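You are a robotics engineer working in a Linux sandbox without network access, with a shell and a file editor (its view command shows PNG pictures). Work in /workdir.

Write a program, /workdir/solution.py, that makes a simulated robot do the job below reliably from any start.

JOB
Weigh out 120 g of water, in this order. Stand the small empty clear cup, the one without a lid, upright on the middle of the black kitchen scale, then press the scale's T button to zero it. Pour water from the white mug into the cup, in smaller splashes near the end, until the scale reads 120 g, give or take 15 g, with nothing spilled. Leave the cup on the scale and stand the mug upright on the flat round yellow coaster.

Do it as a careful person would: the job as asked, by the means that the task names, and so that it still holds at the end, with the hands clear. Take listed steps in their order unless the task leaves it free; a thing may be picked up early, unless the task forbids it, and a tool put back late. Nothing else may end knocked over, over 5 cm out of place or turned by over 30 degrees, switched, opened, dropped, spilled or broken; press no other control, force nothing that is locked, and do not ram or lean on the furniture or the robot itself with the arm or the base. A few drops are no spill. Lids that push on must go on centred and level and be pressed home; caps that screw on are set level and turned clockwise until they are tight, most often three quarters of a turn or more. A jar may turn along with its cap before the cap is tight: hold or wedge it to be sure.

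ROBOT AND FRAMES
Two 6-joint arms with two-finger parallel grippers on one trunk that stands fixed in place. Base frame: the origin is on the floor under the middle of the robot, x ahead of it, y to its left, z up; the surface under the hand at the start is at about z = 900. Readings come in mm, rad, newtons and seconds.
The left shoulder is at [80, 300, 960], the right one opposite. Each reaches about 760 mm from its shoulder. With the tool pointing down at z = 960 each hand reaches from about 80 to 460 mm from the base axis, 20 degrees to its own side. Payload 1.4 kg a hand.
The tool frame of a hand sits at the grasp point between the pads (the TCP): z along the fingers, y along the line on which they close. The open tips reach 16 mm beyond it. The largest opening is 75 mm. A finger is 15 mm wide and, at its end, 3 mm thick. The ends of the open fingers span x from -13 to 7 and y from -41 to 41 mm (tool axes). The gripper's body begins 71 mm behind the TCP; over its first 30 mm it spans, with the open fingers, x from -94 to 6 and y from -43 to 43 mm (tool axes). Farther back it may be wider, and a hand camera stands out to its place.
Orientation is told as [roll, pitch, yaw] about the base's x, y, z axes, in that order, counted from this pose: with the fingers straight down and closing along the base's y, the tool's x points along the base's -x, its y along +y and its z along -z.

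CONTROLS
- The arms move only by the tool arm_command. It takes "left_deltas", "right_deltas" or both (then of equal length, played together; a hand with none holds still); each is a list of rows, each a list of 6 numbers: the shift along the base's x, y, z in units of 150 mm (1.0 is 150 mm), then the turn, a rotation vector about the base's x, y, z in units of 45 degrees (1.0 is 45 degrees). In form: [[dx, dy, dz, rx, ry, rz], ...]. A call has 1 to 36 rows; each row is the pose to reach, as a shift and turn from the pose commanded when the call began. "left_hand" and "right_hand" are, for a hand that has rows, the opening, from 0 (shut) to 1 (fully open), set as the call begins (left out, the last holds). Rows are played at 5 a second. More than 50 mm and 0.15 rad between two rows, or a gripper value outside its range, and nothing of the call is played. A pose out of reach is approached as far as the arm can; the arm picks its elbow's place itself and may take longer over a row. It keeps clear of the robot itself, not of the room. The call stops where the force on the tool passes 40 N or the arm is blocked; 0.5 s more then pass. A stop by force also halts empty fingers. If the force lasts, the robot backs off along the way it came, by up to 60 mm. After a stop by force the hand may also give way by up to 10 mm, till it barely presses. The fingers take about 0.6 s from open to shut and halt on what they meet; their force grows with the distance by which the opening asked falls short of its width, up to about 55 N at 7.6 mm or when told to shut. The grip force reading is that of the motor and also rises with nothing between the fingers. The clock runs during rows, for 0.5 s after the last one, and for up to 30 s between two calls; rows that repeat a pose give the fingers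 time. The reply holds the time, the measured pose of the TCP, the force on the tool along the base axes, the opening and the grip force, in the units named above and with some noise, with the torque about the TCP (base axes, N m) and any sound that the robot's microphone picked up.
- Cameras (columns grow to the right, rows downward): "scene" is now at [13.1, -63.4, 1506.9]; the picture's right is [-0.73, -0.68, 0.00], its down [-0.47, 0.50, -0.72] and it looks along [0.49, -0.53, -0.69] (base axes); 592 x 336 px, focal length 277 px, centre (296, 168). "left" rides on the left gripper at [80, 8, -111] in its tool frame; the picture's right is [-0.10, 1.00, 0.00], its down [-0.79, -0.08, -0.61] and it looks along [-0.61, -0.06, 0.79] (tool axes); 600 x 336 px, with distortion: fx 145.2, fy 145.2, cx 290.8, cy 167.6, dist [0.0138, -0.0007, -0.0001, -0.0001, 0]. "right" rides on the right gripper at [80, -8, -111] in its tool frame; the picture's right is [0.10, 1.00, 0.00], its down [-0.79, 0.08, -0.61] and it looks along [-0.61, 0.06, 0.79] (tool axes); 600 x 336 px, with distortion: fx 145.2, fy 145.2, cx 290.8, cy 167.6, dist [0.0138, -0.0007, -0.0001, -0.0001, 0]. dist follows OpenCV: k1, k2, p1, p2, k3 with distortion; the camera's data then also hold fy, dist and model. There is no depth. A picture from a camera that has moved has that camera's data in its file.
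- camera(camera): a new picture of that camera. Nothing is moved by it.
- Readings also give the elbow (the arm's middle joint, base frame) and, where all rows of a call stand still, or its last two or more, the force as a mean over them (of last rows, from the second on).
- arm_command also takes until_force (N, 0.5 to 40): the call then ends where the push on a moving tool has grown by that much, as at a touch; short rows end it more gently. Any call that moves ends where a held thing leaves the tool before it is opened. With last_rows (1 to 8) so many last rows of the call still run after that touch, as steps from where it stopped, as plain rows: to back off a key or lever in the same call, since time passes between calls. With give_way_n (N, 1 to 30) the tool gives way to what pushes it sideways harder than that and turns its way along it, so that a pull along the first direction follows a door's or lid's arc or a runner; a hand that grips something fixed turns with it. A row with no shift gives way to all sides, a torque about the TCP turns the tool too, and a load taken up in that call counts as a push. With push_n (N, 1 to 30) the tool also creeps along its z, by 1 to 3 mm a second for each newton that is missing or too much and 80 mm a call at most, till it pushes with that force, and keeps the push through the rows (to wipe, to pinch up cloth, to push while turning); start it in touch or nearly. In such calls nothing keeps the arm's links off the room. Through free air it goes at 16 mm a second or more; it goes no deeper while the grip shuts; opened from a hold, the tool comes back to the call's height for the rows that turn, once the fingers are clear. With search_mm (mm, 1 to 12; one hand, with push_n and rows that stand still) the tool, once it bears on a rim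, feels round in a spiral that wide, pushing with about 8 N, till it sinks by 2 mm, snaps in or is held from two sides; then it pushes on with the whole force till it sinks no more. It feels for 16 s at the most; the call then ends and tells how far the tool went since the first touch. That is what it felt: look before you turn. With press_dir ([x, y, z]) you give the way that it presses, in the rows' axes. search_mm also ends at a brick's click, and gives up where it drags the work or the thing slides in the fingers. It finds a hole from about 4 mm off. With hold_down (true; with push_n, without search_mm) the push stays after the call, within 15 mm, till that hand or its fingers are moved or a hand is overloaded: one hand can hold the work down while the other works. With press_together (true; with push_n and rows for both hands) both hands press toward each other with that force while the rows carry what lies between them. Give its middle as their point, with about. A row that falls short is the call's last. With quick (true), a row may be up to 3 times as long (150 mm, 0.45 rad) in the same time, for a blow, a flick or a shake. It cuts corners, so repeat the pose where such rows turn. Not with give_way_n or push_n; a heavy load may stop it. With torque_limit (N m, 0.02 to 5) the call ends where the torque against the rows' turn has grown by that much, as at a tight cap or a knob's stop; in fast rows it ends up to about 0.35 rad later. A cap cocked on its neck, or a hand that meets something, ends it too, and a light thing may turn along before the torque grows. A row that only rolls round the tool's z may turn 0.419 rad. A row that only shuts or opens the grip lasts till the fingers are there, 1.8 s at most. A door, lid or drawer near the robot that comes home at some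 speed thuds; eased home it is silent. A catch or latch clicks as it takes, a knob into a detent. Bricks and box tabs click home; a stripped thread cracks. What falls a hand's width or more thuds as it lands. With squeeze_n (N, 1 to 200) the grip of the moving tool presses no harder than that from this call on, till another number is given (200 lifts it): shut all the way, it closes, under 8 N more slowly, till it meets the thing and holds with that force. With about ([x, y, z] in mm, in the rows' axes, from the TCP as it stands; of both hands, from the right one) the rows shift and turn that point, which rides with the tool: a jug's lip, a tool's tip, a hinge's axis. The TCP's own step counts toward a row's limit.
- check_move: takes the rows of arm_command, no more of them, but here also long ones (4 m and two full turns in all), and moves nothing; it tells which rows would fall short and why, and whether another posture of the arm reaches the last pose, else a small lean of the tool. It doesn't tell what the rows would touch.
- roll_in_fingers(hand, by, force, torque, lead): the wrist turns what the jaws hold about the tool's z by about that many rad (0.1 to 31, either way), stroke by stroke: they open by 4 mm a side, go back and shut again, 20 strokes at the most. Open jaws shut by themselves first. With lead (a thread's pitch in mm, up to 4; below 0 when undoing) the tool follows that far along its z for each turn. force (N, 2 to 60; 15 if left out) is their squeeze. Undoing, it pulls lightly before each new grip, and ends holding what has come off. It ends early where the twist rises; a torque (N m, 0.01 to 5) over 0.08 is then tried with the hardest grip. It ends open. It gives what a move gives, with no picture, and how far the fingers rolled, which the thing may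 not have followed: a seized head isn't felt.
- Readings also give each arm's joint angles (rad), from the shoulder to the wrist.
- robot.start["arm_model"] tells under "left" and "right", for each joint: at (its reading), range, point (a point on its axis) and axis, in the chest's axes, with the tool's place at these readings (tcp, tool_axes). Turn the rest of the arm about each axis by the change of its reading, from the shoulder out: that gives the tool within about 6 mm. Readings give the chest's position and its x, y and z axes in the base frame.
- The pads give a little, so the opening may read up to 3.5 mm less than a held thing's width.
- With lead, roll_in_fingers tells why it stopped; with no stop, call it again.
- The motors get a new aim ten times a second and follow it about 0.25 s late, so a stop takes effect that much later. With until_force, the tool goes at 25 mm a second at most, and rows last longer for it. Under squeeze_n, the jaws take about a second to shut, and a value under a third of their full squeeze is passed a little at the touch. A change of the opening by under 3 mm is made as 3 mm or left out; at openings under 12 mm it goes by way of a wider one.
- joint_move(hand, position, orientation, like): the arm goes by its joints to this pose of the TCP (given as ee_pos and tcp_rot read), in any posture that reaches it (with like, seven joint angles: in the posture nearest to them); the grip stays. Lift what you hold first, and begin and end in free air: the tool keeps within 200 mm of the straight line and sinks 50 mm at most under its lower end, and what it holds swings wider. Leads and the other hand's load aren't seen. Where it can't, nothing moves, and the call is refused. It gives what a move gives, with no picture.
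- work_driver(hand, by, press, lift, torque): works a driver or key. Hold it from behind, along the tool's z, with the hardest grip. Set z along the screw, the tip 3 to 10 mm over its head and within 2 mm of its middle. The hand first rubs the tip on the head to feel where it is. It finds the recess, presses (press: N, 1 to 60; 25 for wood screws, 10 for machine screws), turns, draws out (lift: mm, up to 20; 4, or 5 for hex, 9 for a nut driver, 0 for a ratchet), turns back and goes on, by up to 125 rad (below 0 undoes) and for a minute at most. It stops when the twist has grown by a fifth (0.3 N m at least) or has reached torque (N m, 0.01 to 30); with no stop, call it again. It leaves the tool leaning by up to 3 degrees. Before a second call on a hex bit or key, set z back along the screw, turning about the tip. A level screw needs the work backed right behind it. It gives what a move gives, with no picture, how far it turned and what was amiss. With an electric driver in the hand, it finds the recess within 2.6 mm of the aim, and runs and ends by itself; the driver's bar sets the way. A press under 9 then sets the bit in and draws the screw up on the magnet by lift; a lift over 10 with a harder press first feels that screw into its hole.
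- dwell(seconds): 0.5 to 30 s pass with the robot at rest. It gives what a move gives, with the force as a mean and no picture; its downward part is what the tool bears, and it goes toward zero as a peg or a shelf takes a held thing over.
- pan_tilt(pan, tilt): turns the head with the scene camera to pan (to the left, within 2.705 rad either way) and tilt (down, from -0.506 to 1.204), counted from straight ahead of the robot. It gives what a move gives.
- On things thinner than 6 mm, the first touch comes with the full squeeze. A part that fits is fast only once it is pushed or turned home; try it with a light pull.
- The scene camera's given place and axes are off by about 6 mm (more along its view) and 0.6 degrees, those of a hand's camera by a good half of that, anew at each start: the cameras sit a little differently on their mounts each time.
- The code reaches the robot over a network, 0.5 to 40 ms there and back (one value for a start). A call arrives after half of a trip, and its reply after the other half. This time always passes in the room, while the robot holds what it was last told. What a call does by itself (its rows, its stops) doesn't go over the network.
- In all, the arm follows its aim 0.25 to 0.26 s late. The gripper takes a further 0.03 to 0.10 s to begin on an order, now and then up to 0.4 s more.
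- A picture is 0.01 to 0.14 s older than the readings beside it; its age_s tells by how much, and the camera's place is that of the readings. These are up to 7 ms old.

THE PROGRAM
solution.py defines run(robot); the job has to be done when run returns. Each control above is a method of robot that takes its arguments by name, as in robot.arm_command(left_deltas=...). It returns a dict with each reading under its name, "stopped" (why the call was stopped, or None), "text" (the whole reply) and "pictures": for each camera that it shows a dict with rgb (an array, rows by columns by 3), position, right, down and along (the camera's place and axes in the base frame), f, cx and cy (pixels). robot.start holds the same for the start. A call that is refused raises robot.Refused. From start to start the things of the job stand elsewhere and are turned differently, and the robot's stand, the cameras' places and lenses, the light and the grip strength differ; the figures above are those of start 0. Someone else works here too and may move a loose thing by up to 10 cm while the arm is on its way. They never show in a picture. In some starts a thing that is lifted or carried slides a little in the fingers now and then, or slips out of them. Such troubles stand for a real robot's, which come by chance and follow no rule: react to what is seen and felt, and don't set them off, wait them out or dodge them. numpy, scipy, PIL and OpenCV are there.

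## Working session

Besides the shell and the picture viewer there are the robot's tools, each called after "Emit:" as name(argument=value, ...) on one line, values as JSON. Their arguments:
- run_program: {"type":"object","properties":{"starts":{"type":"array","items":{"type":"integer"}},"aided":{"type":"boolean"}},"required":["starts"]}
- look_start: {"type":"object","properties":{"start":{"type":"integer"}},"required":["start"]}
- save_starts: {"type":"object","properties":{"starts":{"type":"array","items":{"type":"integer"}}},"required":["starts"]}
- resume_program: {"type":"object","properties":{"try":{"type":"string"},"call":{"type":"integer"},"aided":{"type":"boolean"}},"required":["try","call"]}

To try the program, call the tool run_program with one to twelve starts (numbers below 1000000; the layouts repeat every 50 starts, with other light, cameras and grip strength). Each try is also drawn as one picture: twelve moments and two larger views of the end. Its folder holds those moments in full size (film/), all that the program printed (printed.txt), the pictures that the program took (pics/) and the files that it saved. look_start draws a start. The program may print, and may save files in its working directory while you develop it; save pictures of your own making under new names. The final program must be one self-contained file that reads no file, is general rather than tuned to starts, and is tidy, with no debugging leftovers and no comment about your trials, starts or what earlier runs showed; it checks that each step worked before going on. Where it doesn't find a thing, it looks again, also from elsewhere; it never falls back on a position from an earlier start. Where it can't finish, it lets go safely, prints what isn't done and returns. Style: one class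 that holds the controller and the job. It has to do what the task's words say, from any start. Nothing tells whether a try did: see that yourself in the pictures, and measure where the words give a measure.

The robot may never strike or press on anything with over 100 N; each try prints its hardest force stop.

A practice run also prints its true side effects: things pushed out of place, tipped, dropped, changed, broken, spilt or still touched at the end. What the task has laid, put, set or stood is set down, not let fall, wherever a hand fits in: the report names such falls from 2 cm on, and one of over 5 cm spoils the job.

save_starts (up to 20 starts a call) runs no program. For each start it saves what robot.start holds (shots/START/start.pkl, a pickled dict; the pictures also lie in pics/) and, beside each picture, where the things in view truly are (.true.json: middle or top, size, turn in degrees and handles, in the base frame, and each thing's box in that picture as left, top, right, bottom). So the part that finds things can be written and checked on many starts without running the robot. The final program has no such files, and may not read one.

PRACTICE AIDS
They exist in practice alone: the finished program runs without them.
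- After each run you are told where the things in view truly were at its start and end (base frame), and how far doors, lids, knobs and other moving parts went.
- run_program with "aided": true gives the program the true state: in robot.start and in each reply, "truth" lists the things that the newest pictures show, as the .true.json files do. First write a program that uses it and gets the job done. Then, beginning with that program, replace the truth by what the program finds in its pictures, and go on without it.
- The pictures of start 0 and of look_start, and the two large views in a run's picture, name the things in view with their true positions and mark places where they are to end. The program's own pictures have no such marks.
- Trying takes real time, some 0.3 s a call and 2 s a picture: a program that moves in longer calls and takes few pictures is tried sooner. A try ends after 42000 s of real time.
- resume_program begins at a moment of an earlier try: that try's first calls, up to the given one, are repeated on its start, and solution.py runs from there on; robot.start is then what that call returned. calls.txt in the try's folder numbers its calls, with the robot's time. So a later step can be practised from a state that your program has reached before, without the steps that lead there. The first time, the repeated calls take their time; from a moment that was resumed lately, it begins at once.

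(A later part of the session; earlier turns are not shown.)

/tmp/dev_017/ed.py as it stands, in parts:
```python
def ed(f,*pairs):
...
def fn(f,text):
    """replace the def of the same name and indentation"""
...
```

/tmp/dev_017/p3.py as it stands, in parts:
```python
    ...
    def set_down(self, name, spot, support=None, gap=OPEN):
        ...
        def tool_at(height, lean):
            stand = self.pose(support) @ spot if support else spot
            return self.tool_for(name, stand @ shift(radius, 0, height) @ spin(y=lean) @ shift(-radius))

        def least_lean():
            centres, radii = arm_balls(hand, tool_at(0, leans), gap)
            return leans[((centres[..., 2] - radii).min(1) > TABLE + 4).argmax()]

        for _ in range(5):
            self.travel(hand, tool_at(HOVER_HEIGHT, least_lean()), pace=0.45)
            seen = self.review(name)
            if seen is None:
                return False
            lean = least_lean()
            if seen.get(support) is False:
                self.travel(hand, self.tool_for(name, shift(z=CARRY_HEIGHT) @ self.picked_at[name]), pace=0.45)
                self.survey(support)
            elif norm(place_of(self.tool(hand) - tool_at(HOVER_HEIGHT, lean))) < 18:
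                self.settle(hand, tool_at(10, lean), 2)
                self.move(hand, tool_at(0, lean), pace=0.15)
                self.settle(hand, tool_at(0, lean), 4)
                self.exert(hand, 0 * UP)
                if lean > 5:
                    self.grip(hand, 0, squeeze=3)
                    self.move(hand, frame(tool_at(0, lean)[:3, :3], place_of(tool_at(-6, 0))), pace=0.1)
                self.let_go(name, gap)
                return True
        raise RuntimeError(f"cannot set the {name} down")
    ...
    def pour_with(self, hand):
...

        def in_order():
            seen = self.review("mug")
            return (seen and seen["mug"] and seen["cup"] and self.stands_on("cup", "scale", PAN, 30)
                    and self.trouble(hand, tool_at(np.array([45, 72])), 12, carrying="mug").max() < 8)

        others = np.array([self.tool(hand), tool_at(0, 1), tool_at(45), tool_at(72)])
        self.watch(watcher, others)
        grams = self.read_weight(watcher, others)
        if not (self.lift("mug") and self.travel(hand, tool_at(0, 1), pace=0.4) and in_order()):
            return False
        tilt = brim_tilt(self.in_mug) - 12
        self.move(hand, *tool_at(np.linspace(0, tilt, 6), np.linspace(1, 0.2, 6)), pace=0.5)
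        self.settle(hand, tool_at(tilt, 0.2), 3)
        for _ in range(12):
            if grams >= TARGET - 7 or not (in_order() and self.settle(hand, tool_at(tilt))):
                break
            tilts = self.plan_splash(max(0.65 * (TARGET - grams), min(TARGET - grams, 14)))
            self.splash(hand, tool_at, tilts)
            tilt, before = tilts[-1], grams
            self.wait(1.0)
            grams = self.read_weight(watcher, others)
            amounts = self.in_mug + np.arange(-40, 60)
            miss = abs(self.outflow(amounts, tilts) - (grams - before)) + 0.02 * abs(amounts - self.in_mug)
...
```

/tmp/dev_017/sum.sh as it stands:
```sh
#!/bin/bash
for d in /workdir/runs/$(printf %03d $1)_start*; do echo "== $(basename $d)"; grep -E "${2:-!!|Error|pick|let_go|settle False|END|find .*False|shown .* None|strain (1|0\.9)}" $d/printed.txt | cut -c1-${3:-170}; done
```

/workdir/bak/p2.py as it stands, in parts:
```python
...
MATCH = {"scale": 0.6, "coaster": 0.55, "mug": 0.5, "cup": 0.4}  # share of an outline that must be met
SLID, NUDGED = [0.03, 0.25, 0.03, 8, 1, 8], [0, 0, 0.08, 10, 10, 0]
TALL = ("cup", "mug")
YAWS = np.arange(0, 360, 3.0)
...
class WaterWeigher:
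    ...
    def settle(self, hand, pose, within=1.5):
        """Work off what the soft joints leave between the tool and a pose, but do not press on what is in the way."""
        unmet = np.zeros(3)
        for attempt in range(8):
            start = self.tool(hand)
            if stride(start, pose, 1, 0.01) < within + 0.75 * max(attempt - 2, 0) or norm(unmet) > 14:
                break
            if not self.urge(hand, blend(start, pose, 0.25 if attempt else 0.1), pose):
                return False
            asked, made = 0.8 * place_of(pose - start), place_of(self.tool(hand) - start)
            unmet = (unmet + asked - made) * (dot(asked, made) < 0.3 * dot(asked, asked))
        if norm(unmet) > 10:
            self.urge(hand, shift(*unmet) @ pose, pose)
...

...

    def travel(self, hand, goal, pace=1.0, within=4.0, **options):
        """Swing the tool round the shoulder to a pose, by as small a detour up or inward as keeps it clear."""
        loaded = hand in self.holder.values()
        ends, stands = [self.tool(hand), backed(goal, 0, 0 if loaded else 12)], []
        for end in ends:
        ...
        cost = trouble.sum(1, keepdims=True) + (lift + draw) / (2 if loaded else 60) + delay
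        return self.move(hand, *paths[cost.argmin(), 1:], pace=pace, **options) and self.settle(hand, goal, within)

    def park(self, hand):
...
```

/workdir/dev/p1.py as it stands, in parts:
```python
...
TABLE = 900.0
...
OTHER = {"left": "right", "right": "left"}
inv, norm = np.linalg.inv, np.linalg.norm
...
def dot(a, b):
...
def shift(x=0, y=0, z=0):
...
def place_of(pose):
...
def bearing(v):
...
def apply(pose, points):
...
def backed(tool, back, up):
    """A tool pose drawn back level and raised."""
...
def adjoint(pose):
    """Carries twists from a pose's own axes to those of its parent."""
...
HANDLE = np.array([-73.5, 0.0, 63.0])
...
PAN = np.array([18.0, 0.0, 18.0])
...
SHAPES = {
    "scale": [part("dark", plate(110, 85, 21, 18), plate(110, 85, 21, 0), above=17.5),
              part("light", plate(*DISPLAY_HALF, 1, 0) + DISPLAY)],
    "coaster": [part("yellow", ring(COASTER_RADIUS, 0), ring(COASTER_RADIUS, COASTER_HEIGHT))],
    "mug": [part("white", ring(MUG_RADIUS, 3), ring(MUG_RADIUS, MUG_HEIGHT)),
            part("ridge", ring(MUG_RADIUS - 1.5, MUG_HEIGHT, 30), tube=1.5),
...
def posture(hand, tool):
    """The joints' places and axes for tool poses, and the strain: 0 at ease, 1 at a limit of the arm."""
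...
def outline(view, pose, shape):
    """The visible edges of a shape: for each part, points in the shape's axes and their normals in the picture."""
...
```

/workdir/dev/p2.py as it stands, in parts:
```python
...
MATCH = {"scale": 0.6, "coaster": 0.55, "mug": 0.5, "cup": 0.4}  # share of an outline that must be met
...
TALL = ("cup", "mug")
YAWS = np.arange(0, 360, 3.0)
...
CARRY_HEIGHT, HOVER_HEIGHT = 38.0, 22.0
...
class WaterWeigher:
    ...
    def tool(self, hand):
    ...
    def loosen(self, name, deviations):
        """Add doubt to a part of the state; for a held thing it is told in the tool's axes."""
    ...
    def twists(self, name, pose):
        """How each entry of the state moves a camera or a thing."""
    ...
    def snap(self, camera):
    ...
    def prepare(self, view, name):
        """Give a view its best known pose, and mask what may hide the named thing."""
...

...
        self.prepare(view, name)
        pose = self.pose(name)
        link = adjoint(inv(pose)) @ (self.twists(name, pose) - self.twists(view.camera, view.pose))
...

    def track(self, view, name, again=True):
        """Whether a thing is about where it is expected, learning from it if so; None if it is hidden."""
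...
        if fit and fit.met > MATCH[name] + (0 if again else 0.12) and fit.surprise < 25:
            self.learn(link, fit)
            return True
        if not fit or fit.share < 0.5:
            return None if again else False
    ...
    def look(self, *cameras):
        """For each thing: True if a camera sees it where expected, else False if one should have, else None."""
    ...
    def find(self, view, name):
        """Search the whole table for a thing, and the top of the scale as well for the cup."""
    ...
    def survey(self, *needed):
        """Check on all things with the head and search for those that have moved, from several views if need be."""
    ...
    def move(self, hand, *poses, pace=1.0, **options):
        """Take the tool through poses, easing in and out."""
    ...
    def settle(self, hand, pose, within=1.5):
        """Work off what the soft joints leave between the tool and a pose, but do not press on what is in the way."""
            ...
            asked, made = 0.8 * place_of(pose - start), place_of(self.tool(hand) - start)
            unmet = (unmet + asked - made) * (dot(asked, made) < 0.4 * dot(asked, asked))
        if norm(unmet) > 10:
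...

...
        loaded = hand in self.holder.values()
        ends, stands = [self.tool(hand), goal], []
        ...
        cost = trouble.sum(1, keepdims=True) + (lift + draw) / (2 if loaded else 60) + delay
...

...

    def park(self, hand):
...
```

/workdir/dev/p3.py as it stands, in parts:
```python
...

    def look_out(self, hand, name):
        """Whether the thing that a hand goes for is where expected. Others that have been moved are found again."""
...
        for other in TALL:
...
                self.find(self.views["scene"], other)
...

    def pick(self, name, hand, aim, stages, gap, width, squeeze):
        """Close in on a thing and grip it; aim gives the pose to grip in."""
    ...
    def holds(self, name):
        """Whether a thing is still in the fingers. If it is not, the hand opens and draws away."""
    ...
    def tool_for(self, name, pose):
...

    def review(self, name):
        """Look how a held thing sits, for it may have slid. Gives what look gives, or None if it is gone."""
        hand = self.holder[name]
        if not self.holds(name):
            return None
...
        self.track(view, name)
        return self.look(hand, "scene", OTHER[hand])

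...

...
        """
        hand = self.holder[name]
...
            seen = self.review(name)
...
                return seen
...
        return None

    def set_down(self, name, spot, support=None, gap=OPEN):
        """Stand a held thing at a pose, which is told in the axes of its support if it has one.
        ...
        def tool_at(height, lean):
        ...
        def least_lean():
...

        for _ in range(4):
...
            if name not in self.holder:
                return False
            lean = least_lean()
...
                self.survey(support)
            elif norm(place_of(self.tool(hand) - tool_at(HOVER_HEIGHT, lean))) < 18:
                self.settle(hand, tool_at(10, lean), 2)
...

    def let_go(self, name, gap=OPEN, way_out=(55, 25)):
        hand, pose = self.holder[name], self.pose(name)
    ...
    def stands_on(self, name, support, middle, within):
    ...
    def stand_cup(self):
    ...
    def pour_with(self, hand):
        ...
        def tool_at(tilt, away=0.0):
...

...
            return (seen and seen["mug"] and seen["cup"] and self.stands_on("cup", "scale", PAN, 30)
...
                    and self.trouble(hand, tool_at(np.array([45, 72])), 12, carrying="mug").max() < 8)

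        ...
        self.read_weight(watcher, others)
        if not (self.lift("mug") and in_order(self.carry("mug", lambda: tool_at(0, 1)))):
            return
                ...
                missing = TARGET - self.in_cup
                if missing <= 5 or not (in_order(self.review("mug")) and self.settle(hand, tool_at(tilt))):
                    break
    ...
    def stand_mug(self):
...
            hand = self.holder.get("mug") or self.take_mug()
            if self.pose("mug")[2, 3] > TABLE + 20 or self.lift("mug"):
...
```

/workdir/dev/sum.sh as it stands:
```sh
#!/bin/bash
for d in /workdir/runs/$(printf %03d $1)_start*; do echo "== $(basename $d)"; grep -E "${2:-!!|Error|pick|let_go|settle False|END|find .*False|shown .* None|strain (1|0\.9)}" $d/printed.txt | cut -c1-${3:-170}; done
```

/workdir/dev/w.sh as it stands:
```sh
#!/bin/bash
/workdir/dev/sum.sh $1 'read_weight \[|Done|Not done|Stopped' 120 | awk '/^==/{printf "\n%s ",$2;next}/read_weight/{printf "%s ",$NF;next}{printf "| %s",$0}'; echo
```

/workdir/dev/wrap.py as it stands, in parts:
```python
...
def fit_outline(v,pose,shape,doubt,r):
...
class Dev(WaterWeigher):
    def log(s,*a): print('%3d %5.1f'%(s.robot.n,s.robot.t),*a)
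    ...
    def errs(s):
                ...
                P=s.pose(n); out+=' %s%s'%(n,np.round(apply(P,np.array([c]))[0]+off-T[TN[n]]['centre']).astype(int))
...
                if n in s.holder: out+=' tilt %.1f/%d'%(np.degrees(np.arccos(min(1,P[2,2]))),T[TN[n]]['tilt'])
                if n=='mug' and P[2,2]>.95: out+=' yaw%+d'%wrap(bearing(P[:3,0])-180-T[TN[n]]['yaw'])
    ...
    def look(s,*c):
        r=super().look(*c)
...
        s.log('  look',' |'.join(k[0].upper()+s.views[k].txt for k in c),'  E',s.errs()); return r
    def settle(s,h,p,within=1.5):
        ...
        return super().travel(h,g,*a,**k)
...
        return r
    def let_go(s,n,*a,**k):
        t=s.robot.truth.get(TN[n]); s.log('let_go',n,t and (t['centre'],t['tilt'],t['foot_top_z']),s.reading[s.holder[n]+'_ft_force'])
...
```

```bash
cd /workdir && cp dev/p?.py bak/ && ./py - <<'E'
from ed import *
ed('p2','''    def track(self, view, name, again=True):
        """Whether a thing is about where it is expected, learning from it if so; None if it is hidden."""
        self.prepare(view, name)
        pose = self.pose(name)
        link = adjoint(inv(pose)) @ (self.twists(name, pose) - self.twists(view.camera, view.pose))
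        fit = fit_outline(view, pose, SHAPES[name], link @ self.doubt @ link.T, self.random)
''','''    def fit_thing(self, view, name):
        """How a thing's twist in a view depends on the state, and the fit of its outline."""
        self.prepare(view, name)
        pose = self.pose(name)
        link = adjoint(inv(pose)) @ (self.twists(name, pose) - self.twists(view.camera, view.pose))
        return link, fit_outline(view, pose, SHAPES[name], link @ self.doubt @ link.T, self.random)

    def track(self, view, name, again=True):
        """Whether a thing is about where it is expected, learning from it if so; None if it is hidden."""
        link, fit = self.fit_thing(view, name)
''',
'''SLID, NUDGED = [0.03, 0.25, 0.03, 8, 1, 8], [0, 0, 0.08, 10, 10, 0]
''','''NUDGED = [0, 0, 0.08, 10, 10, 0]
CREPT, SWUNG, SLID = [0.01, 0.06, 0.01, 2.5, 0.3, 2.5], [0.02, 0.25, 0.02, 2, 0.5, 2], [0.03, 0.2, 0.03, 14, 1, 9]
''',
'< 0.3 * dot(asked, asked))','< 0.4 * dot(asked, asked))',
'''    def travel(self, hand, goal, pace=1.0, within=4.0, **options):
        """Swing the tool round the shoulder to a pose, by as small a detour up or inward as keeps it clear."""
''','''    def route(self, hand, goal):
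        """Tool poses that swing round the shoulder to a goal, by as small a detour up or inward as keeps them clear."""
''',
'backed(goal, 0, 0 if loaded else 12)]','goal]',
'''        return self.move(hand, *paths[cost.argmin(), 1:], pace=pace, **options) and self.settle(hand, goal, within)
''','''        return paths[cost.argmin(), 1:]

    def travel(self, hand, goal, within, **options):
        """Take an empty hand to a pose, aiming a little high since the arm sags on the way."""
        return self.move(hand, *self.route(hand, backed(goal, 0, 12)), **options) and self.settle(hand, goal, within)
''')
fn('p3','''
    def look_out(self, hand, name):
        """Whether the thing that a hand goes for is where expected. Others that have been moved are found again."""
        from_head, from_hand = self.look("scene"), self.look(hand)
        for other in TALL:
            if other != name and from_head[other] is False and not from_hand[other]:
                self.find(self.views["scene"], other)
        return from_head[name] or from_hand[name]
''')
fn('p3','''
    def review(self, name):
        """Look how a held thing sits, for it may have slid. Gives what look gives, or None if it is gone."""
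        hand = self.holder[name]
        if not self.holds(name):
            return None
        view, guesses = self.snap(hand), []
        for slide in (CREPT, SWUNG, SLID):
            self.loosen(name, slide)
            fit = self.fit_thing(view, name)[1]
            guesses.append(((fit.met if fit else 0) - 0.09 * len(guesses), self.doubt.copy()))
        self.doubt = max(guesses, key=lambda guess: guess[0])[1]
        self.track(view, name)
        return self.look(hand, "scene", OTHER[hand])

    def carry(self, name, aim):
        """Take a held thing to the tool pose that aim gives in short legs, raising it whenever it has slid down.

        Gives what the last look gave, or None if the thing is lost or does not get there.
        """
        hand = self.holder[name]
        for _ in range(9):
            path = self.route(hand, aim())
            legs = 1 + int(norm(np.diff(place_of(path), axis=0), axis=1).sum() / 110)
            self.move(hand, *path[:len(path) // legs], pace=0.42)
            seen = self.review(name)
            if seen is None or (legs == 1 and self.move(hand, aim(), pace=0.3) and self.settle(hand, aim(), 5)):
                return seen
            height = apply(self.pose(name), SHAPES[name][0].points)[:, 2].min() - TABLE
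            if height < CARRY_HEIGHT / 2:
                self.move(hand, backed(self.tool(hand), 0, 0.8 * CARRY_HEIGHT - height), pace=0.3)
        return None
''')
ed('p3','''        for _ in range(5):
            if not self.holds(name):
                return False
            self.travel(hand, tool_at(HOVER_HEIGHT, least_lean()), pace=0.45)
            seen = self.review(name)
            if seen is None:
                return False
            lean = least_lean()
            if seen.get(support) is False:
                self.travel(hand, self.tool_for(name, shift(z=CARRY_HEIGHT) @ self.picked_at[name]), pace=0.45)
                self.survey(support)
''','''        for _ in range(4):
            seen = name in self.holder and self.carry(name, lambda: tool_at(HOVER_HEIGHT, least_lean()))
            if name not in self.holder:
                return False
            lean = least_lean()
            if seen and seen.get(support) is False:
                self.carry(name, lambda: self.tool_for(name, shift(z=CARRY_HEIGHT) @ self.picked_at[name]))
                self.survey(support)
''',
'''self.travel(hand, tool_at(0, 1), pace=0.4) and in_order()):''','''in_order(self.carry("mug", lambda: tool_at(0, 1)))):''',
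'''        def in_order():
            seen = self.review("mug")
            return (seen and seen["mug"] and seen["cup"] and self.stands_on("cup", "scale", PAN, 30)
''','''        def in_order(seen):
            return (seen and seen["mug"] and seen["cup"] and self.stands_on("cup", "scale", PAN, 30)
                    and inv(self.things["mug"])[2, 3] < HANDLE[2] + 25
''',
'''not (in_order() and self.settle''','''not (in_order(self.review("mug")) and self.settle''',
'''        for _ in range(5):
            self.stand_cup()
''','''        for _ in range(9):
            self.stand_cup()
''',
'''        for _ in range(4):
            hand = self.holder.get("mug")''','''        for _ in range(7):
            hand = self.holder.get("mug")''')
ed('wrap','''    def let_go(s''','''    def carry(s,n,aim):
        g=aim(); s.log(' carry',n,place_of(g).round(),'az %d pitch %d strain %.2f'%(bearing(g[:3,2]),np.degrees(np.arccos(-g[2,2])),posture(s.holder[n],g).strain))
        r=super().carry(n,aim)
        if not r: s.log('!!carry',r)
        return r
    def let_go(s''',
"""                if n in s.holder: out+=' tilt""","""                if n in s.holder: G=inv(s.things[n]); out+=' (%d %d %d)'%(G[0,3],G[2,3],np.degrees(np.arctan2(G[0,2],-G[2,2])))
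                if n in s.holder: out+=' tilt""",
"""        r=super().look(*c); s.log(""","""        r=super().look(*c)
        if c==('scene',): return r
        if len(c)==1: c=('scene',)+c
        s.log(""")
E
./build dev; grep -n 'travel(' dev/p3.py
```

```text
1537 solution.py
26:                arrived = self.travel(hand, pose, within=8, squeeze_n=200, **{hand + "_hand": gap / OPEN})
210:            self.travel(hand, backed(self.pose("scale") @ press @ spin(y=-18), 25, 110), within=12, squeeze_n=200,
333:        self.travel(hand, tools[few[cost.argmin()]], within=8, squeeze_n=200, **{hand + "_hand": 0.0})
```

Emit:
run_program(starts=[136,124,127,131,141,142,146,147,149,150], aided=true)

```text
start 136: the program ran to its end; ended at 249 s after 229 calls; force stops 0; side effects: none; picture: runs/022_start136/film.png
truly, at the start (base frame, mm): rinsing cup middle [572.0, 293.0, 943.0], turned 129.0 degrees; kitchen scale pan top [548.0, 140.0, 918.0], turned -90.0 degrees; kitchen scale tare button middle [444.0, 85.0, 919.0], slid to -0.0 (shut 0.0, open 2.0); plastic mug middle [451.0, -157.0, 955.0], turned 97.0 degrees; round coaster middle [590.0, -77.0, 902.0], turned -142.0 degrees; kitchen scale middle [530.0, 140.0, 909.0], turned -90.0 degrees; gear bearing middle [660.0, -250.0, 907.0], turned -90.0 degrees; sorting tray middle [687.0, -380.0, 917.0], turned -90.0 degrees; sanding block middle [720.0, 330.0, 915.0], turned -2.0 degrees; sponge middle [700.0, 440.0, 916.0]; plastic scraper middle [725.0, 262.0, 906.0], turned -90.0 degrees; chick figurine middle [672.0, 530.0, 920.0], turned -60.0 degrees
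truly, at the end (base frame, mm): rinsing cup middle [550.0, 137.0, 961.0], turned 111.0 degrees; kitchen scale pan top [548.0, 140.0, 918.0], turned -90.0 degrees; kitchen scale tare button middle [444.0, 85.0, 919.0], slid to -0.0 (shut 0.0, open 2.0); plastic mug middle [575.0, -85.0, 959.0], turned -158.0 degrees; round coaster middle [590.0, -77.0, 902.0], turned -142.0 degrees
truly, parts that move: kitchen scale tare button slides from 0 (shut) to 2 (open) mm: -0 at the start, -0 to 2 on the way, -0 at the end; dryer heat dial turns from -45 (shut) to 45 (open) degrees: -45 at the start, -45 to -45 on the way, -45 at the end; green sun gear turns from 0 (shut) to 360 (open) degrees: 0 at the start, 0 to 0 on the way, 0 at the end; green gear turns from 0 (shut) to 360 (open) degrees: -0 at the start, -0 to -0 on the way, -0 at the end; green gear turns from 0 (shut) to 360 (open) degrees: -0 at the start, -0 to -0 on the way, -0 at the end; dryer lid turns from 0 (shut) to 100 (open) degrees: -0 at the start, -0 to -0 on the way, -0 at the end; dryer start button slides from 0 (shut) to 2 (open) mm: -0 at the start, -0 to -0 on the way, -0 at the end; green gear turns from 0 (shut) to 360 (open) degrees: -0 at the start, -0 to -0 on the way, -0 at the end

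start 124: the program ran to its end; ended at 242 s after 217 calls; force stops 0; side effects: none; picture: runs/022_start124/film.png
truly, at the start (base frame, mm): rinsing cup middle [536.0, 229.0, 943.0], turned -88.0 degrees; kitchen scale pan top [548.0, 90.0, 918.0], turned -90.0 degrees; kitchen scale tare button middle [444.0, 35.0, 919.0], slid to -0.0 (shut 0.0, open 2.0); plastic mug middle [528.0, -162.0, 955.0], turned 78.0 degrees; round coaster middle [664.0, -170.0, 902.0], turned 89.0 degrees; kitchen scale middle [530.0, 90.0, 909.0], turned -90.0 degrees; gear bearing middle [660.0, -300.0, 907.0], turned -90.0 degrees; sorting tray middle [687.0, -430.0, 917.0], turned -90.0 degrees; sponge middle [700.0, 390.0, 916.0]; chick figurine middle [672.0, 480.0, 920.0], turned -60.0 degrees; sanding block middle [720.0, 280.0, 915.0], turned -2.0 degrees; fox figurine middle [667.0, 529.0, 925.0], turned -100.0 degrees; plastic scraper middle [725.0, 212.0, 906.0], turned -90.0 degrees
truly, at the end (base frame, mm): rinsing cup middle [548.0, 85.0, 961.0], turned -104.0 degrees; kitchen scale pan top [548.0, 90.0, 918.0], turned -90.0 degrees; kitchen scale tare button middle [444.0, 35.0, 919.0], slid to -0.0 (shut 0.0, open 2.0); plastic mug middle [649.0, -175.0, 959.0], turned -168.0 degrees; round coaster middle [664.0, -170.0, 902.0], turned 89.0 degrees
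truly, parts that move: kitchen scale tare button slides from 0 (shut) to 2 (open) mm: -0 at the start, -0 to 2 on the way, -0 at the end; dryer heat dial turns from -45 (shut) to 45 (open) degrees: -45 at the start, -45 to -45 on the way, -45 at the end; green sun gear turns from 0 (shut) to 360 (open) degrees: 0 at the start, 0 to 0 on the way, 0 at the end; dryer start button slides from 0 (shut) to 2 (open) mm: -0 at the start, -0 to -0 on the way, -0 at the end; dryer power switch slides from 0 (shut) to 9 (open) mm: 0 at the start, 0 to 0 on the way, 0 at the end; dryer lid turns from 0 (shut) to 100 (open) degrees: -0 at the start, -0 to -0 on the way, -0 at the end; green gear turns from 0 (shut) to 360 (open) degrees: -0 at the start, -0 to -0 on the way, -0 at the end; green gear turns from 0 (shut) to 360 (open) degrees: -0 at the start, -0 to -0 on the way, -0 at the end

start 127: the program ran to its end; ended at 246 s after 220 calls; force stops 0; side effects: none; picture: runs/022_start127/film.png
truly, at the start (base frame, mm): rinsing cup middle [493.0, 283.0, 943.0], turned 166.0 degrees; kitchen scale pan top [548.0, 90.0, 918.0], turned -90.0 degrees; kitchen scale tare button middle [444.0, 35.0, 919.0], slid to -0.0 (shut 0.0, open 2.0); plastic mug middle [498.0, -232.0, 955.0], turned -82.0 degrees; round coaster middle [658.0, -163.0, 902.0], turned 22.0 degrees; kitchen scale middle [530.0, 90.0, 909.0], turned -90.0 degrees; gear bearing middle [660.0, -300.0, 907.0], turned -90.0 degrees; sorting tray middle [687.0, -430.0, 917.0], turned -90.0 degrees; sponge middle [700.0, 390.0, 916.0]; chick figurine middle [672.0, 480.0, 920.0], turned -60.0 degrees; sanding block middle [720.0, 280.0, 915.0], turned -2.0 degrees; fox figurine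 middle [667.0, 529.0, 925.0], turned -100.0 degrees; plastic scraper middle [725.0, 212.0, 906.0], turned -90.0 degrees
truly, at the end (base frame, mm): rinsing cup middle [554.0, 88.0, 961.0], turned 142.0 degrees; kitchen scale pan top [548.0, 90.0, 918.0], turned -90.0 degrees; kitchen scale tare button middle [444.0, 35.0, 919.0], slid to -0.0 (shut 0.0, open 2.0); plastic mug middle [641.0, -169.0, 959.0], turned -167.0 degrees; round coaster middle [658.0, -163.0, 902.0], turned 22.0 degrees
truly, parts that move: kitchen scale tare button slides from 0 (shut) to 2 (open) mm: -0 at the start, -0 to 2 on the way, -0 at the end; dryer heat dial turns from -45 (shut) to 45 (open) degrees: -45 at the start, -45 to -45 on the way, -45 at the end; green gear turns from 0 (shut) to 360 (open) degrees: -0 at the start, -0 to -0 on the way, -0 at the end; green gear turns from 0 (shut) to 360 (open) degrees: -0 at the start, -0 to -0 on the way, -0 at the end; green sun gear turns from 0 (shut) to 360 (open) degrees: 0 at the start, 0 to 0 on the way, 0 at the end; green gear turns from 0 (shut) to 360 (open) degrees: -0 at the start, -0 to -0 on the way, -0 at the end; green gear turns from 0 (shut) to 360 (open) degrees: -0 at the start, -0 to -0 on the way, -0 at the end; green gear turns from 0 (shut) to 360 (open) degrees: -0 at the start, -0 to -0 on the way, -0 at the end

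start 131: the program ran to its end; ended at 252 s after 226 calls; force stops 0; side effects: none; picture: runs/022_start131/film.png
truly, at the start (base frame, mm): rinsing cup middle [466.0, 316.0, 943.0], turned -169.0 degrees; kitchen scale pan top [548.0, 90.0, 918.0], turned -90.0 degrees; kitchen scale tare button middle [444.0, 35.0, 919.0], slid to -0.0 (shut 0.0, open 2.0); plastic mug middle [539.0, -188.0, 955.0], turned 68.0 degrees; round coaster middle [678.0, -178.0, 902.0], turned 8.0 degrees; kitchen scale middle [530.0, 90.0, 909.0], turned -90.0 degrees; gear bearing middle [660.0, -300.0, 907.0], turned -90.0 degrees; sorting tray middle [687.0, -430.0, 917.0], turned -90.0 degrees; sponge middle [700.0, 390.0, 916.0]; chick figurine middle [672.0, 480.0, 920.0], turned -60.0 degrees; sanding block middle [720.0, 280.0, 915.0], turned -2.0 degrees; fox figurine middle [667.0, 529.0, 925.0], turned -100.0 degrees; plastic scraper middle [725.0, 212.0, 906.0], turned -90.0 degrees
truly, at the end (base frame, mm): rinsing cup middle [550.0, 90.0, 961.0], turned 165.0 degrees; kitchen scale pan top [548.0, 90.0, 918.0], turned -90.0 degrees; kitchen scale tare button middle [444.0, 35.0, 919.0], slid to -0.0 (shut 0.0, open 2.0); plastic mug middle [667.0, -184.0, 959.0], turned -169.0 degrees; round coaster middle [678.0, -178.0, 902.0], turned 8.0 degrees
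truly, parts that move: kitchen scale tare button slides from 0 (shut) to 2 (open) mm: -0 at the start, -0 to 2 on the way, -0 at the end; dryer heat dial turns from -45 (shut) to 45 (open) degrees: -45 at the start, -45 to -45 on the way, -45 at the end; dryer start button slides from 0 (shut) to 2 (open) mm: -0 at the start, -0 to -0 on the way, -0 at the end; dryer lid turns from 0 (shut) to 100 (open) degrees: -0 at the start, -0 to -0 on the way, -0 at the end; green gear turns from 0 (shut) to 360 (open) degrees: -0 at the start, -0 to -0 on the way, -0 at the end; green gear turns from 0 (shut) to 360 (open) degrees: -0 at the start, -0 to -0 on the way, -0 at the end; green sun gear turns from 0 (shut) to 360 (open) degrees: 0 at the start, 0 to 0 on the way, 0 at the end; green gear turns from 0 (shut) to 360 (open) degrees: -0 at the start, -0 to -0 on the way, -0 at the end

start 141: the program ran to its end; ended at 236 s after 209 calls; force stops 0; side effects: none; picture: runs/022_start141/film.png
truly, at the start (base frame, mm): rinsing cup middle [576.0, 384.0, 943.0], turned 163.0 degrees; kitchen scale pan top [598.0, 90.0, 918.0], turned -90.0 degrees; kitchen scale tare button middle [494.0, 35.0, 919.0], slid to -0.0 (shut 0.0, open 2.0); plastic mug middle [504.0, -150.0, 955.0], turned 130.0 degrees; round coaster middle [721.0, -148.0, 902.0], turned 34.0 degrees; gear bearing middle [710.0, -300.0, 907.0], turned -90.0 degrees; sorting tray middle [737.0, -430.0, 917.0], turned -90.0 degrees; dryer heat dial middle [801.0, -230.0, 944.0], turned to -45.0 degrees (shut -45.0, open 45.0); dryer power switch middle [809.0, -283.0, 928.0], slid to 0.0 (shut 0.0, open 9.0); kitchen scale middle [580.0, 90.0, 909.0], turned -90.0 degrees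; penguin figurine middle [719.0, 589.0, 927.0], turned -70.0 degrees; fox figurine middle [717.0, 529.0, 925.0], turned -100.0 degrees; gnome figurine middle [722.0, 645.0, 937.0], turned -105.0 degrees; chick figurine middle [722.0, 480.0, 920.0], turned -60.0 degrees
truly, at the end (base frame, mm): rinsing cup middle [599.0, 87.0, 961.0], turned 132.0 degrees; kitchen scale pan top [598.0, 90.0, 918.0], turned -90.0 degrees; kitchen scale tare button middle [494.0, 35.0, 919.0], slid to -0.0 (shut 0.0, open 2.0); plastic mug middle [713.0, -155.0, 959.0], turned -168.0 degrees; round coaster middle [721.0, -148.0, 902.0], turned 34.0 degrees
truly, parts that move: kitchen scale tare button slides from 0 (shut) to 2 (open) mm: -0 at the start, -0 to 2 on the way, -0 at the end; dryer heat dial turns from -45 (shut) to 45 (open) degrees: -45 at the start, -45 to -45 on the way, -45 at the end; dryer power switch slides from 0 (shut) to 9 (open) mm: 0 at the start, 0 to 0 on the way, 0 at the end; dryer start button slides from 0 (shut) to 2 (open) mm: -0 at the start, -0 to -0 on the way, -0 at the end; dryer lid turns from 0 (shut) to 100 (open) degrees: -0 at the start, -0 to -0 on the way, -0 at the end; green gear turns from 0 (shut) to 360 (open) degrees: -0 at the start, -0 to -0 on the way, -0 at the end; green gear turns from 0 (shut) to 360 (open) degrees: -0 at the start, -0 to -0 on the way, -0 at the end; green sun gear turns from 0 (shut) to 360 (open) degrees: 0 at the start, 0 to 0 on the way, 0 at the end

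start 142: the program ran to its end; ended at 294 s after 345 calls; force stops 60, the hardest at 40 N; side effects: none; picture: runs/022_start142/film.png
truly, at the start (base frame, mm): rinsing cup middle [629.0, 184.0, 943.0], turned 126.0 degrees; kitchen scale pan top [748.0, -10.0, 918.0], turned -90.0 degrees; kitchen scale tare button middle [644.0, -65.0, 919.0], slid to -0.0 (shut 0.0, open 2.0); plastic mug middle [662.0, -161.0, 955.0], turned -170.0 degrees; round coaster middle [823.0, -255.0, 902.0], turned -60.0 degrees; kitchen scale middle [730.0, -10.0, 909.0], turned -90.0 degrees
truly, at the end (base frame, mm): rinsing cup middle [668.0, -29.0, 961.0], turned 122.0 degrees; kitchen scale pan top [748.0, -10.0, 918.0], turned -90.0 degrees; plastic mug middle [662.0, -161.0, 955.0], turned -170.0 degrees; round coaster middle [823.0, -255.0, 902.0], turned -60.0 degrees
truly, parts that move: kitchen scale tare button slides from 0 (shut) to 2 (open) mm: -0 at the start, -0 to 2 on the way, -0 at the end; dryer heat dial turns from -45 (shut) to 45 (open) degrees: -45 at the start, -45 to -45 on the way, -45 at the end

start 146: the program ran to its end; ended at 366 s after 590 calls; force stops 0; side effects: jug tipped; spilled 198 ml or g; jug is still touched; something was spilt; picture: runs/022_start146/film.png
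truly, at the start (base frame, mm): rinsing cup middle [570.0, 330.0, 943.0], turned 31.0 degrees; kitchen scale pan top [598.0, 90.0, 918.0], turned -90.0 degrees; kitchen scale tare button middle [494.0, 35.0, 919.0], slid to -0.0 (shut 0.0, open 2.0); plastic mug middle [529.0, -205.0, 955.0], turned 162.0 degrees; round coaster middle [692.0, -82.0, 902.0], turned 82.0 degrees; gear bearing middle [710.0, -300.0, 907.0], turned -90.0 degrees; sorting tray middle [737.0, -430.0, 917.0], turned -90.0 degrees; dryer heat dial middle [801.0, -230.0, 944.0], turned to -45.0 degrees (shut -45.0, open 45.0); dryer power switch middle [809.0, -283.0, 928.0], slid to 0.0 (shut 0.0, open 9.0); fox figurine middle [717.0, 529.0, 925.0], turned -100.0 degrees; penguin figurine middle [719.0, 589.0, 927.0], turned -70.0 degrees; kitchen scale middle [580.0, 90.0, 909.0], turned -90.0 degrees; gnome figurine middle [722.0, 645.0, 937.0], turned -105.0 degrees; chick figurine middle [722.0, 480.0, 920.0], turned -60.0 degrees; owl figurine middle [718.0, 699.0, 930.0], turned -80.0 degrees
truly, at the end (base frame, mm): rinsing cup middle [584.0, 115.0, 961.0], turned 3.0 degrees; kitchen scale pan top [598.0, 90.0, 918.0], turned -90.0 degrees; plastic mug middle [641.0, -102.0, 1013.0], turned -158.0 degrees; round coaster middle [692.0, -82.0, 902.0], turned 82.0 degrees; kitchen scale middle [580.0, 90.0, 909.0], turned -90.0 degrees; gear bearing middle [710.0, -300.0, 907.0], turned -90.0 degrees; dryer heat dial middle [801.0, -230.0, 944.0], turned to -45.0 degrees (shut -45.0, open 45.0); cracked print middle [810.0, -37.0, 914.0], turned -110.0 degrees; sponge middle [750.0, 390.0, 916.0]; sanding block middle [770.0, 280.0, 915.0], turned -2.0 degrees; chick figurine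 middle [722.0, 480.0, 920.0], turned -60.0 degrees; plastic scraper middle [775.0, 212.0, 906.0], turned -90.0 degrees; fox figurine middle [717.0, 529.0, 925.0], turned -100.0 degrees; toy sailboat middle [887.0, -36.0, 923.0], turned -80.0 degrees; filament dryer middle [954.0, -200.0, 952.0], turned -90.0 degrees; sorting tray middle [737.0, -430.0, 917.0], turned -90.0 degrees
truly, parts that move: kitchen scale tare button slides from 0 (shut) to 2 (open) mm: -0 at the start, -0 to 2 on the way, -0 at the end; dryer heat dial turns from -45 (shut) to 45 (open) degrees: -45 at the start, -45 to -45 on the way, -45 at the end; dryer power switch slides from 0 (shut) to 9 (open) mm: 0 at the start, 0 to 0 on the way, 0 at the end; green sun gear turns from 0 (shut) to 360 (open) degrees: 0 at the start, 0 to 0 on the way, 0 at the end; dryer start button slides from 0 (shut) to 2 (open) mm: -0 at the start, -0 to -0 on the way, -0 at the end; green gear turns from 0 (shut) to 360 (open) degrees: -0 at the start, -0 to -0 on the way, -0 at the end; green gear turns from 0 (shut) to 360 (open) degrees: -0 at the start, -0 to -0 on the way, -0 at the end; green gear turns from 0 (shut) to 360 (open) degrees: -0 at the start, -0 to -0 on the way, -0 at the end

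start 147: the program ran to its end; ended at 253 s after 214 calls; force stops 0; side effects: jug tipped; spilled 199 ml or g; jug was dropped, not set down; something was spilt; picture: runs/022_start147/film.png
truly, at the start (base frame, mm): rinsing cup middle [579.0, 292.0, 943.0], turned -43.0 degrees; kitchen scale pan top [548.0, 90.0, 918.0], turned -90.0 degrees; kitchen scale tare button middle [444.0, 35.0, 919.0], slid to -0.0 (shut 0.0, open 2.0); plastic mug middle [483.0, -240.0, 955.0], turned 0.0 degrees; round coaster middle [656.0, -168.0, 902.0], turned -70.0 degrees; kitchen scale middle [530.0, 90.0, 909.0], turned -90.0 degrees; gear bearing middle [660.0, -300.0, 907.0], turned -90.0 degrees; sponge middle [700.0, 390.0, 916.0]; sorting tray middle [687.0, -430.0, 917.0], turned -90.0 degrees; chick figurine middle [672.0, 480.0, 920.0], turned -60.0 degrees; sanding block middle [720.0, 280.0, 915.0], turned -2.0 degrees; fox figurine middle [667.0, 529.0, 925.0], turned -100.0 degrees; plastic scraper middle [725.0, 212.0, 906.0], turned -90.0 degrees
truly, at the end (base frame, mm): rinsing cup middle [495.0, 127.0, 961.0], turned -86.0 degrees; kitchen scale pan top [548.0, 90.0, 918.0], turned -90.0 degrees; kitchen scale tare button middle [444.0, 35.0, 919.0], slid to -0.0 (shut 0.0, open 2.0); plastic mug middle [598.0, -23.0, 966.0], turned 178.0 degrees; round coaster middle [656.0, -168.0, 902.0], turned -70.0 degrees
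truly, parts that move: kitchen scale tare button slides from 0 (shut) to 2 (open) mm: -0 at the start, -0 to 2 on the way, -0 at the end; dryer heat dial turns from -45 (shut) to 45 (open) degrees: -45 at the start, -45 to -45 on the way, -45 at the end; green gear turns from 0 (shut) to 360 (open) degrees: -0 at the start, -0 to -0 on the way, -0 at the end; green gear turns from 0 (shut) to 360 (open) degrees: -0 at the start, -0 to -0 on the way, -0 at the end; green gear turns from 0 (shut) to 360 (open) degrees: -0 at the start, -0 to -0 on the way, -0 at the end; green sun gear turns from 0 (shut) to 360 (open) degrees: 0 at the start, 0 to 0 on the way, 0 at the end; green gear turns from 0 (shut) to 360 (open) degrees: -0 at the start, -0 to -0 on the way, -0 at the end; dryer start button slides from 0 (shut) to 2 (open) mm: -0 at the start, -0 to -0 on the way, -0 at the end

start 149: the program ran to its end; ended at 243 s after 217 calls; force stops 0; side effects: none; picture: runs/022_start149/film.png
truly, at the start (base frame, mm): rinsing cup middle [467.0, 301.0, 943.0], turned -74.0 degrees; kitchen scale pan top [548.0, 140.0, 918.0], turned -90.0 degrees; kitchen scale tare button middle [444.0, 85.0, 919.0], slid to -0.0 (shut 0.0, open 2.0); plastic mug middle [472.0, -194.0, 955.0], turned -35.0 degrees; round coaster middle [630.0, -62.0, 902.0], turned -18.0 degrees; kitchen scale middle [530.0, 140.0, 909.0], turned -90.0 degrees; gear bearing middle [660.0, -250.0, 907.0], turned -90.0 degrees; sorting tray middle [687.0, -380.0, 917.0], turned -90.0 degrees; sanding block middle [720.0, 330.0, 915.0], turned -2.0 degrees; sponge middle [700.0, 440.0, 916.0]; plastic scraper middle [725.0, 262.0, 906.0], turned -90.0 degrees; chick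 figurine middle [672.0, 530.0, 920.0], turned -60.0 degrees
truly, at the end (base frame, mm): rinsing cup middle [550.0, 137.0, 961.0], turned -94.0 degrees; kitchen scale pan top [548.0, 140.0, 918.0], turned -90.0 degrees; kitchen scale tare button middle [444.0, 85.0, 919.0], slid to -0.0 (shut 0.0, open 2.0); plastic mug middle [616.0, -71.0, 959.0], turned -158.0 degrees; round coaster middle [630.0, -62.0, 902.0], turned -18.0 degrees
truly, parts that move: kitchen scale tare button slides from 0 (shut) to 2 (open) mm: -0 at the start, -0 to 2 on the way, -0 at the end; dryer heat dial turns from -45 (shut) to 45 (open) degrees: -45 at the start, -45 to -45 on the way, -45 at the end; green gear turns from 0 (shut) to 360 (open) degrees: -0 at the start, -0 to -0 on the way, -0 at the end; green gear turns from 0 (shut) to 360 (open) degrees: -0 at the start, -0 to -0 on the way, -0 at the end; green gear turns from 0 (shut) to 360 (open) degrees: -0 at the start, -0 to -0 on the way, -0 at the end; green sun gear turns from 0 (shut) to 360 (open) degrees: 0 at the start, 0 to 0 on the way, 0 at the end; green gear turns from 0 (shut) to 360 (open) degrees: -0 at the start, -0 to -0 on the way, -0 at the end; dryer start button slides from 0 (shut) to 2 (open) mm: -0 at the start, -0 to -0 on the way, -0 at the end

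start 150: the program ran to its end; ended at 211 s after 181 calls; force stops 0; side effects: none; picture: runs/022_start150/film.png
truly, at the start (base frame, mm): rinsing cup middle [610.0, -288.0, 943.0], turned -47.0 degrees; kitchen scale pan top [486.0, -359.0, 918.0], turned -135.0 degrees; kitchen scale tare button middle [374.0, -325.0, 919.0], slid to -0.0 (shut 0.0, open 2.0); plastic mug middle [228.0, -580.0, 955.0], turned 116.0 degrees; round coaster middle [420.0, -556.0, 902.0], turned 34.0 degrees; kitchen scale middle [474.0, -346.0, 909.0], turned -135.0 degrees; dryer heat dial middle [404.0, -729.0, 944.0], turned to -45.0 degrees (shut -45.0, open 45.0); dryer start button middle [368.0, -781.0, 968.0], slid to -0.0 (shut 0.0, open 2.0); dryer power switch middle [372.0, -772.0, 928.0], slid to 0.0 (shut 0.0, open 9.0); cracked print middle [546.0, -599.0, 914.0], turned -155.0 degrees; sorting tray middle [217.0, -825.0, 917.0], turned -135.0 degrees; toy sailboat middle [602.0, -652.0, 923.0], turned -125.0 degrees; filament dryer middle [533.0, -816.0, 952.0], turned -135.0 degrees
truly, at the end (base frame, mm): rinsing cup middle [486.0, -361.0, 961.0], turned -58.0 degrees; kitchen scale pan top [486.0, -359.0, 918.0], turned -135.0 degrees; kitchen scale tare button middle [374.0, -325.0, 919.0], slid to -0.0 (shut 0.0, open 2.0); plastic mug middle [411.0, -546.0, 959.0], turned 133.0 degrees; round coaster middle [420.0, -556.0, 902.0], turned 34.0 degrees; sorting tray middle [217.0, -825.0, 917.0], turned -135.0 degrees; green sun gear middle [290.0, -714.0, 912.0], turned to 0.0 degrees (shut 0.0, open 360.0); gear bearing middle [290.0, -714.0, 907.0], turned -135.0 degrees
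truly, parts that move: kitchen scale tare button slides from 0 (shut) to 2 (open) mm: -0 at the start, -0 to 2 on the way, -0 at the end; dryer heat dial turns from -45 (shut) to 45 (open) degrees: -45 at the start, -45 to -45 on the way, -45 at the end; dryer start button slides from 0 (shut) to 2 (open) mm: -0 at the start, -0 to -0 on the way, -0 at the end; dryer power switch slides from 0 (shut) to 9 (open) mm: 0 at the start, 0 to 0 on the way, 0 at the end; dryer lid turns from 0 (shut) to 100 (open) degrees: -0 at the start, -0 to -0 on the way, -0 at the end; green sun gear turns from 0 (shut) to 360 (open) degrees: 0 at the start, 0 to 0 on the way, 0 at the end; green gear turns from 0 (shut) to 360 (open) degrees: -0 at the start, -0 to -0 on the way, -0 at the end; green gear turns from 0 (shut) to 360 (open) degrees: -0 at the start, -0 to -0 on the way, -0 at the end
```

```bash
cd /workdir; dev/w.sh 22; grep -v '^$' runs/022_start147/printed.txt | awk '$1+0>=150 || /^!!/' | grep -v shown | cut -c1-215 | head -30; echo;  grep -v '^$' runs/022_start146/printed.txt | awk '$1+0>=112 || /^!!/' | grep -v shown | cut -c1-215 | head -24
```

```text
022_start124 0 71 97 113 121 121 | Done: the scale shows 121 g.
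022_start127 0 71 106 121 121 | Done: the scale shows 121 g.
022_start131 0 80 101 113 121 121 | Done: the scale shows 121 g.
022_start136 0 83 105 115 115 | Done: the scale shows 115 g.
022_start141 0 76 104 115 115 | Done: the scale shows 115 g.
022_start142 | Stopped: cannot set the cup down.| Not done: stand the cup on the scale, zero the scale, pour 120 g, stand the mug on the coaster, leave 120 g on the scale
022_start146 0 134 | Stopped: cannot set the mug down.| Not done: stand the mug on the coaster, leave 120 g on the scale.| Stopped: cannot set the mug down.
022_start147 0 55 54 | Stopped: cannot find the mug.| Not done: pour 120 g, stand the mug on the coaster, leave 120 g on the scale.
022_start149 0 81 108 118 118 | Done: the scale shows 118 g.
022_start150 0 79 105 116 116 | Done: the scale shows 116 g.
151 184.2 read_weight ['left'] -> 0 
157 188.2   look R sc+75/0 co-25/0 mu+80/0 cu-16/0 |S sc+100/0 co+100/0 mu+63/3 cu+77/0 |L sc+100/0 co+67/0 cu+64/0   E  cup[ 1 -1 -1] mug[-2  0  0] (-78 66 80) tilt 19.3/24
157 188.2  carry mug [ 556.  -52. 1008.] az 37 pitch 80 strain 0.00
158 191.3    trail 10 [1.4 0.1 0.8] [-0.  -0.5 -0.1]
162 191.3   look R sc-40/1 co-35/0 mu+76/0 cu+40/0 |S sc+100/0 co+100/0 mu+66/0 cu+71/0 |L sc+100/0 co+61/0 mu?20/0 cu+62/0   E  cup[ 1 -1 -1] mug[-1 -2  0] (-79 65 81) tilt 14.2/18 yaw+2
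164 195.9    trail 11 [2.  1.1 1.8] [ 0.3 -0.7 -0.4]
168 195.9   look R sc-32/2 co-46/0 mu+84/0 cu-23/2 |S sc+100/0 mu+88/0 cu+77/0 |L sc+100/0 co+78/0 mu-42/3 cu+56/0   E  cup[ 1 -1 -1] mug[ 2 -3  0] (-81 64 81) tilt 8.1/12 yaw+2
173 198.3   look R sc-34/2 co+76/0 mu+86/0 cu+40/2 |S sc+100/0 mu+90/0 cu+71/0 |L sc+94/0 co?50/0 mu+51/0 cu+58/0   E  cup[ 2 -1 -1] mug[ 0 -2  1] (-81 63 82) tilt 5.5/9 yaw+2
174 201.0    trail 8 [3.1 1.5 2.2] [ 0.6 -0.7 -0.1]
178 201.0   look R sc-8/6 co+71/0 mu+80/0 cu+43/0 |S sc+100/0 mu+77/0 cu+69/0 |L sc+87/0 co-46/0 mu+72/1 cu+64/0   E  cup[ 2 -1 -1] mug[ 1 -2  1] (-82 63 82) tilt 1.1/5 yaw+2
180 206.8    trail 18 [-0.6  0.9  4.9] [ 0.3 -0.9 -0.2]
185 208.0   look R sc+60/3 mu+50/0 cu+43/0 |S sc+98/0 co?24/0 mu+94/0 cu+88/0 |L sc+81/0 co+57/0 mu+55/3 cu+52/0   E  cup[ 1 -1 -1] mug[1 0 3] (-82 62 83) tilt 39.3/39
188 212.2 plan_splash [72.0] -> [47.9 50.9 57.9 58.4 59.  59.5 60.  60.6 61.1 61.6 62.1 62.7 63.2 63.7 64.3 64.8 65.3 58.3 55.1] in_mug 256
!!STOP 189 stopped in row 6 (right hand): the held thing left the tool; the commanded pose is now the measured one
189 213.6    trail 8 [ -4.6  -3.3 -26.8] [-3.9  4.6  0.2]
189 213.6 !!short right [ -4.6  -3.3 -26.8] [-3.9  4.6  0.2]
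195 218.9 read_weight ['left'] -> 55 
195 218.9 let_go mug ([598.0, -23.0, 966.0], 74, [881.0, 1052.0]) [-0.5, 0.1, 0.0]
201 226.9 read_weight ['left'] -> 54 
201 226.9  travel left [ 179.  502. 1070.] az 59 pitch 30 strain 0.00
202 231.7  travel right [ 176. -505. 1070.] az -60 pitch 30 strain 0.00
204 238.3 find ['mug'] -> False False
204 238.3 find ['cup'] -> False False
206 240.8 find ['mug'] -> False False
206 240.8 find ['cup'] -> False False
208 243.6 find ['mug'] -> False False
208 243.6 find ['cup'] -> False False
210 246.7 find ['mug'] -> False False
212 249.7 find ['mug'] -> False False
214 253.2 find ['mug'] -> False False

113 134.4   look S sc+100/0 co+100/0 cu+83/0 |R f39[ 0.9  1.2 -0.1] sc+75/0 co-21/0 mu-47/14 cu-26/0   E  cup[3 0 0] mug[-3 -2  0] yaw-1
114 135.9 pick ['mug', 'right', 50, 10.5, 200] -> False gap 50.0 cup[3 0 0] mug[-3 -2  0] yaw-1
114 135.9  travel right [ 173. -506. 1070.] az -61 pitch 29 strain 0.00
116 140.1 survey ['scale', 'coaster', 'mug', 'cup'] -> None  sc+100/0 co+100/0 mu+85/0 cu+84/0 cup[3 0 0] mug[-3 -2  0] yaw-1
117 140.1  travel right [ 396. -169. 1068.] az -19 pitch 60 strain 0.00
121 145.7   look S sc+100/0 co+100/0 cu+83/0 |R f42[ 0.8  1.3 -0.3] sc+77/0 co-19/0 mu-50/11 cu-20/0   E  cup[3 0 0] mug[-3 -2  0] yaw-1
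122 147.2 pick ['mug', 'right', 50, 10.5, 200] -> False gap 50.0 cup[3 0 0] mug[-3 -2  0] yaw-1
122 147.2  travel right [ 173. -506. 1070.] az -61 pitch 29 strain 0.00
124 151.4 survey ['scale', 'coaster', 'mug', 'cup'] -> None  sc+100/0 co+100/0 mu+85/0 cu+86/0 cup[3 0 0] mug[-3 -2  0] yaw-1
125 151.4  travel right [ 396. -169. 1068.] az -19 pitch 60 strain 0.00
129 157.0   look S sc+100/0 co+100/0 cu+90/0 |R f40[ 0.8  1.4 -0.5] sc-12/0 co-36/2 mu+51/5 cu-37/1   E  cup[3 0 0] mug[-3 -1  0] yaw-1
133 160.0   look S sc+100/0 co+100/0 cu+88/0 |R f44[ 0.8  1.4 -0.4] sc-56/1 co-46/0 mu+51/0 cu-32/0   E  cup[3 0 0] mug[-3 -1  0] yaw-1
136 161.5   look S sc+100/0 co+100/0 mu+100/0 cu+81/0 |R f47[ 0.8  1.5 -0.5] sc-39/0 co-40/1 mu-32/0 cu+52/14   E  cup[ 4 -1  0] mug[-4  0  0] yaw+0
139 163.0   look S sc+100/0 co+100/0 mu+60/0 cu+88/0 |R f43[0.6 1.3 0. ] sc-36/0 co-42/0 mu-31/1 cu+52/0   E  cup[ 4 -1 -1] mug[-3 -1  0] yaw+0
142 168.8 pick ['mug', 'right', 50, 10.5, 200] -> True gap 10.4 cup[ 4 -1 -1] mug[-2  1  0] (-73 63 60) tilt 0.0/0 yaw-3
143 168.8  travel left [ 500.  308. 1067.] az 18 pitch 36 strain 0.00
146 174.1   look S sc+100/0 co+100/0 mu+60/0 cu+88/0 |L sc+96/0 co+65/1 cu+47/1   E  cup[ 2 -2 -1] mug[-4  1  0] (-73 63 60) tilt 0.1/0 yaw-3
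149 176.0 read_weight ['left'] -> 0 
155 179.8   look R sc-55/0 co-44/1 ~ mu+71/3 cu-34/1 |S sc+100/0 co+100/0 mu+60/0 cu+86/0 |L sc+94/0 co+65/0 cu+54/0   E  cup[ 2 -2 -1] mug[10  0  2] (-90 57 75) tilt 16.1/22 yaw+1
155 179.8  carry mug [ 585.  -65. 1000.] az 30 pitch 75 strain 0.00
156 183.6    trail 14 [1.4 2.  0.5] [ 0.2 -0.2  0.1]
160 183.6   look R sc-50/8 co-19/0 mu+82/0 cu+69/0 |S sc+100/0 co+100/0 mu+52/1 cu+73/0 |L sc+96/0 co+57/0 mu-18/0 cu+52/0   E  cup[ 2 -2 -1] mug[ 9 -1  6] (-90 56 76) tilt 10.2/17 yaw+1
161 187.5    trail 15 [ 1.4  2.  -0.8] [ 0.2 -0.2  0.4]
165 187.5   look R sc-14/0 co-40/6 mu+85/0 cu+50/0 |S sc+100/0 mu-31/0 cu+73/0 |L sc+70/0 co-50/0 mu-17/2 cu+67/0   E  cup[ 2 -2 -1] mug[ 8  3 12] (-92 56 76) tilt 0.8/9 yaw+1
```

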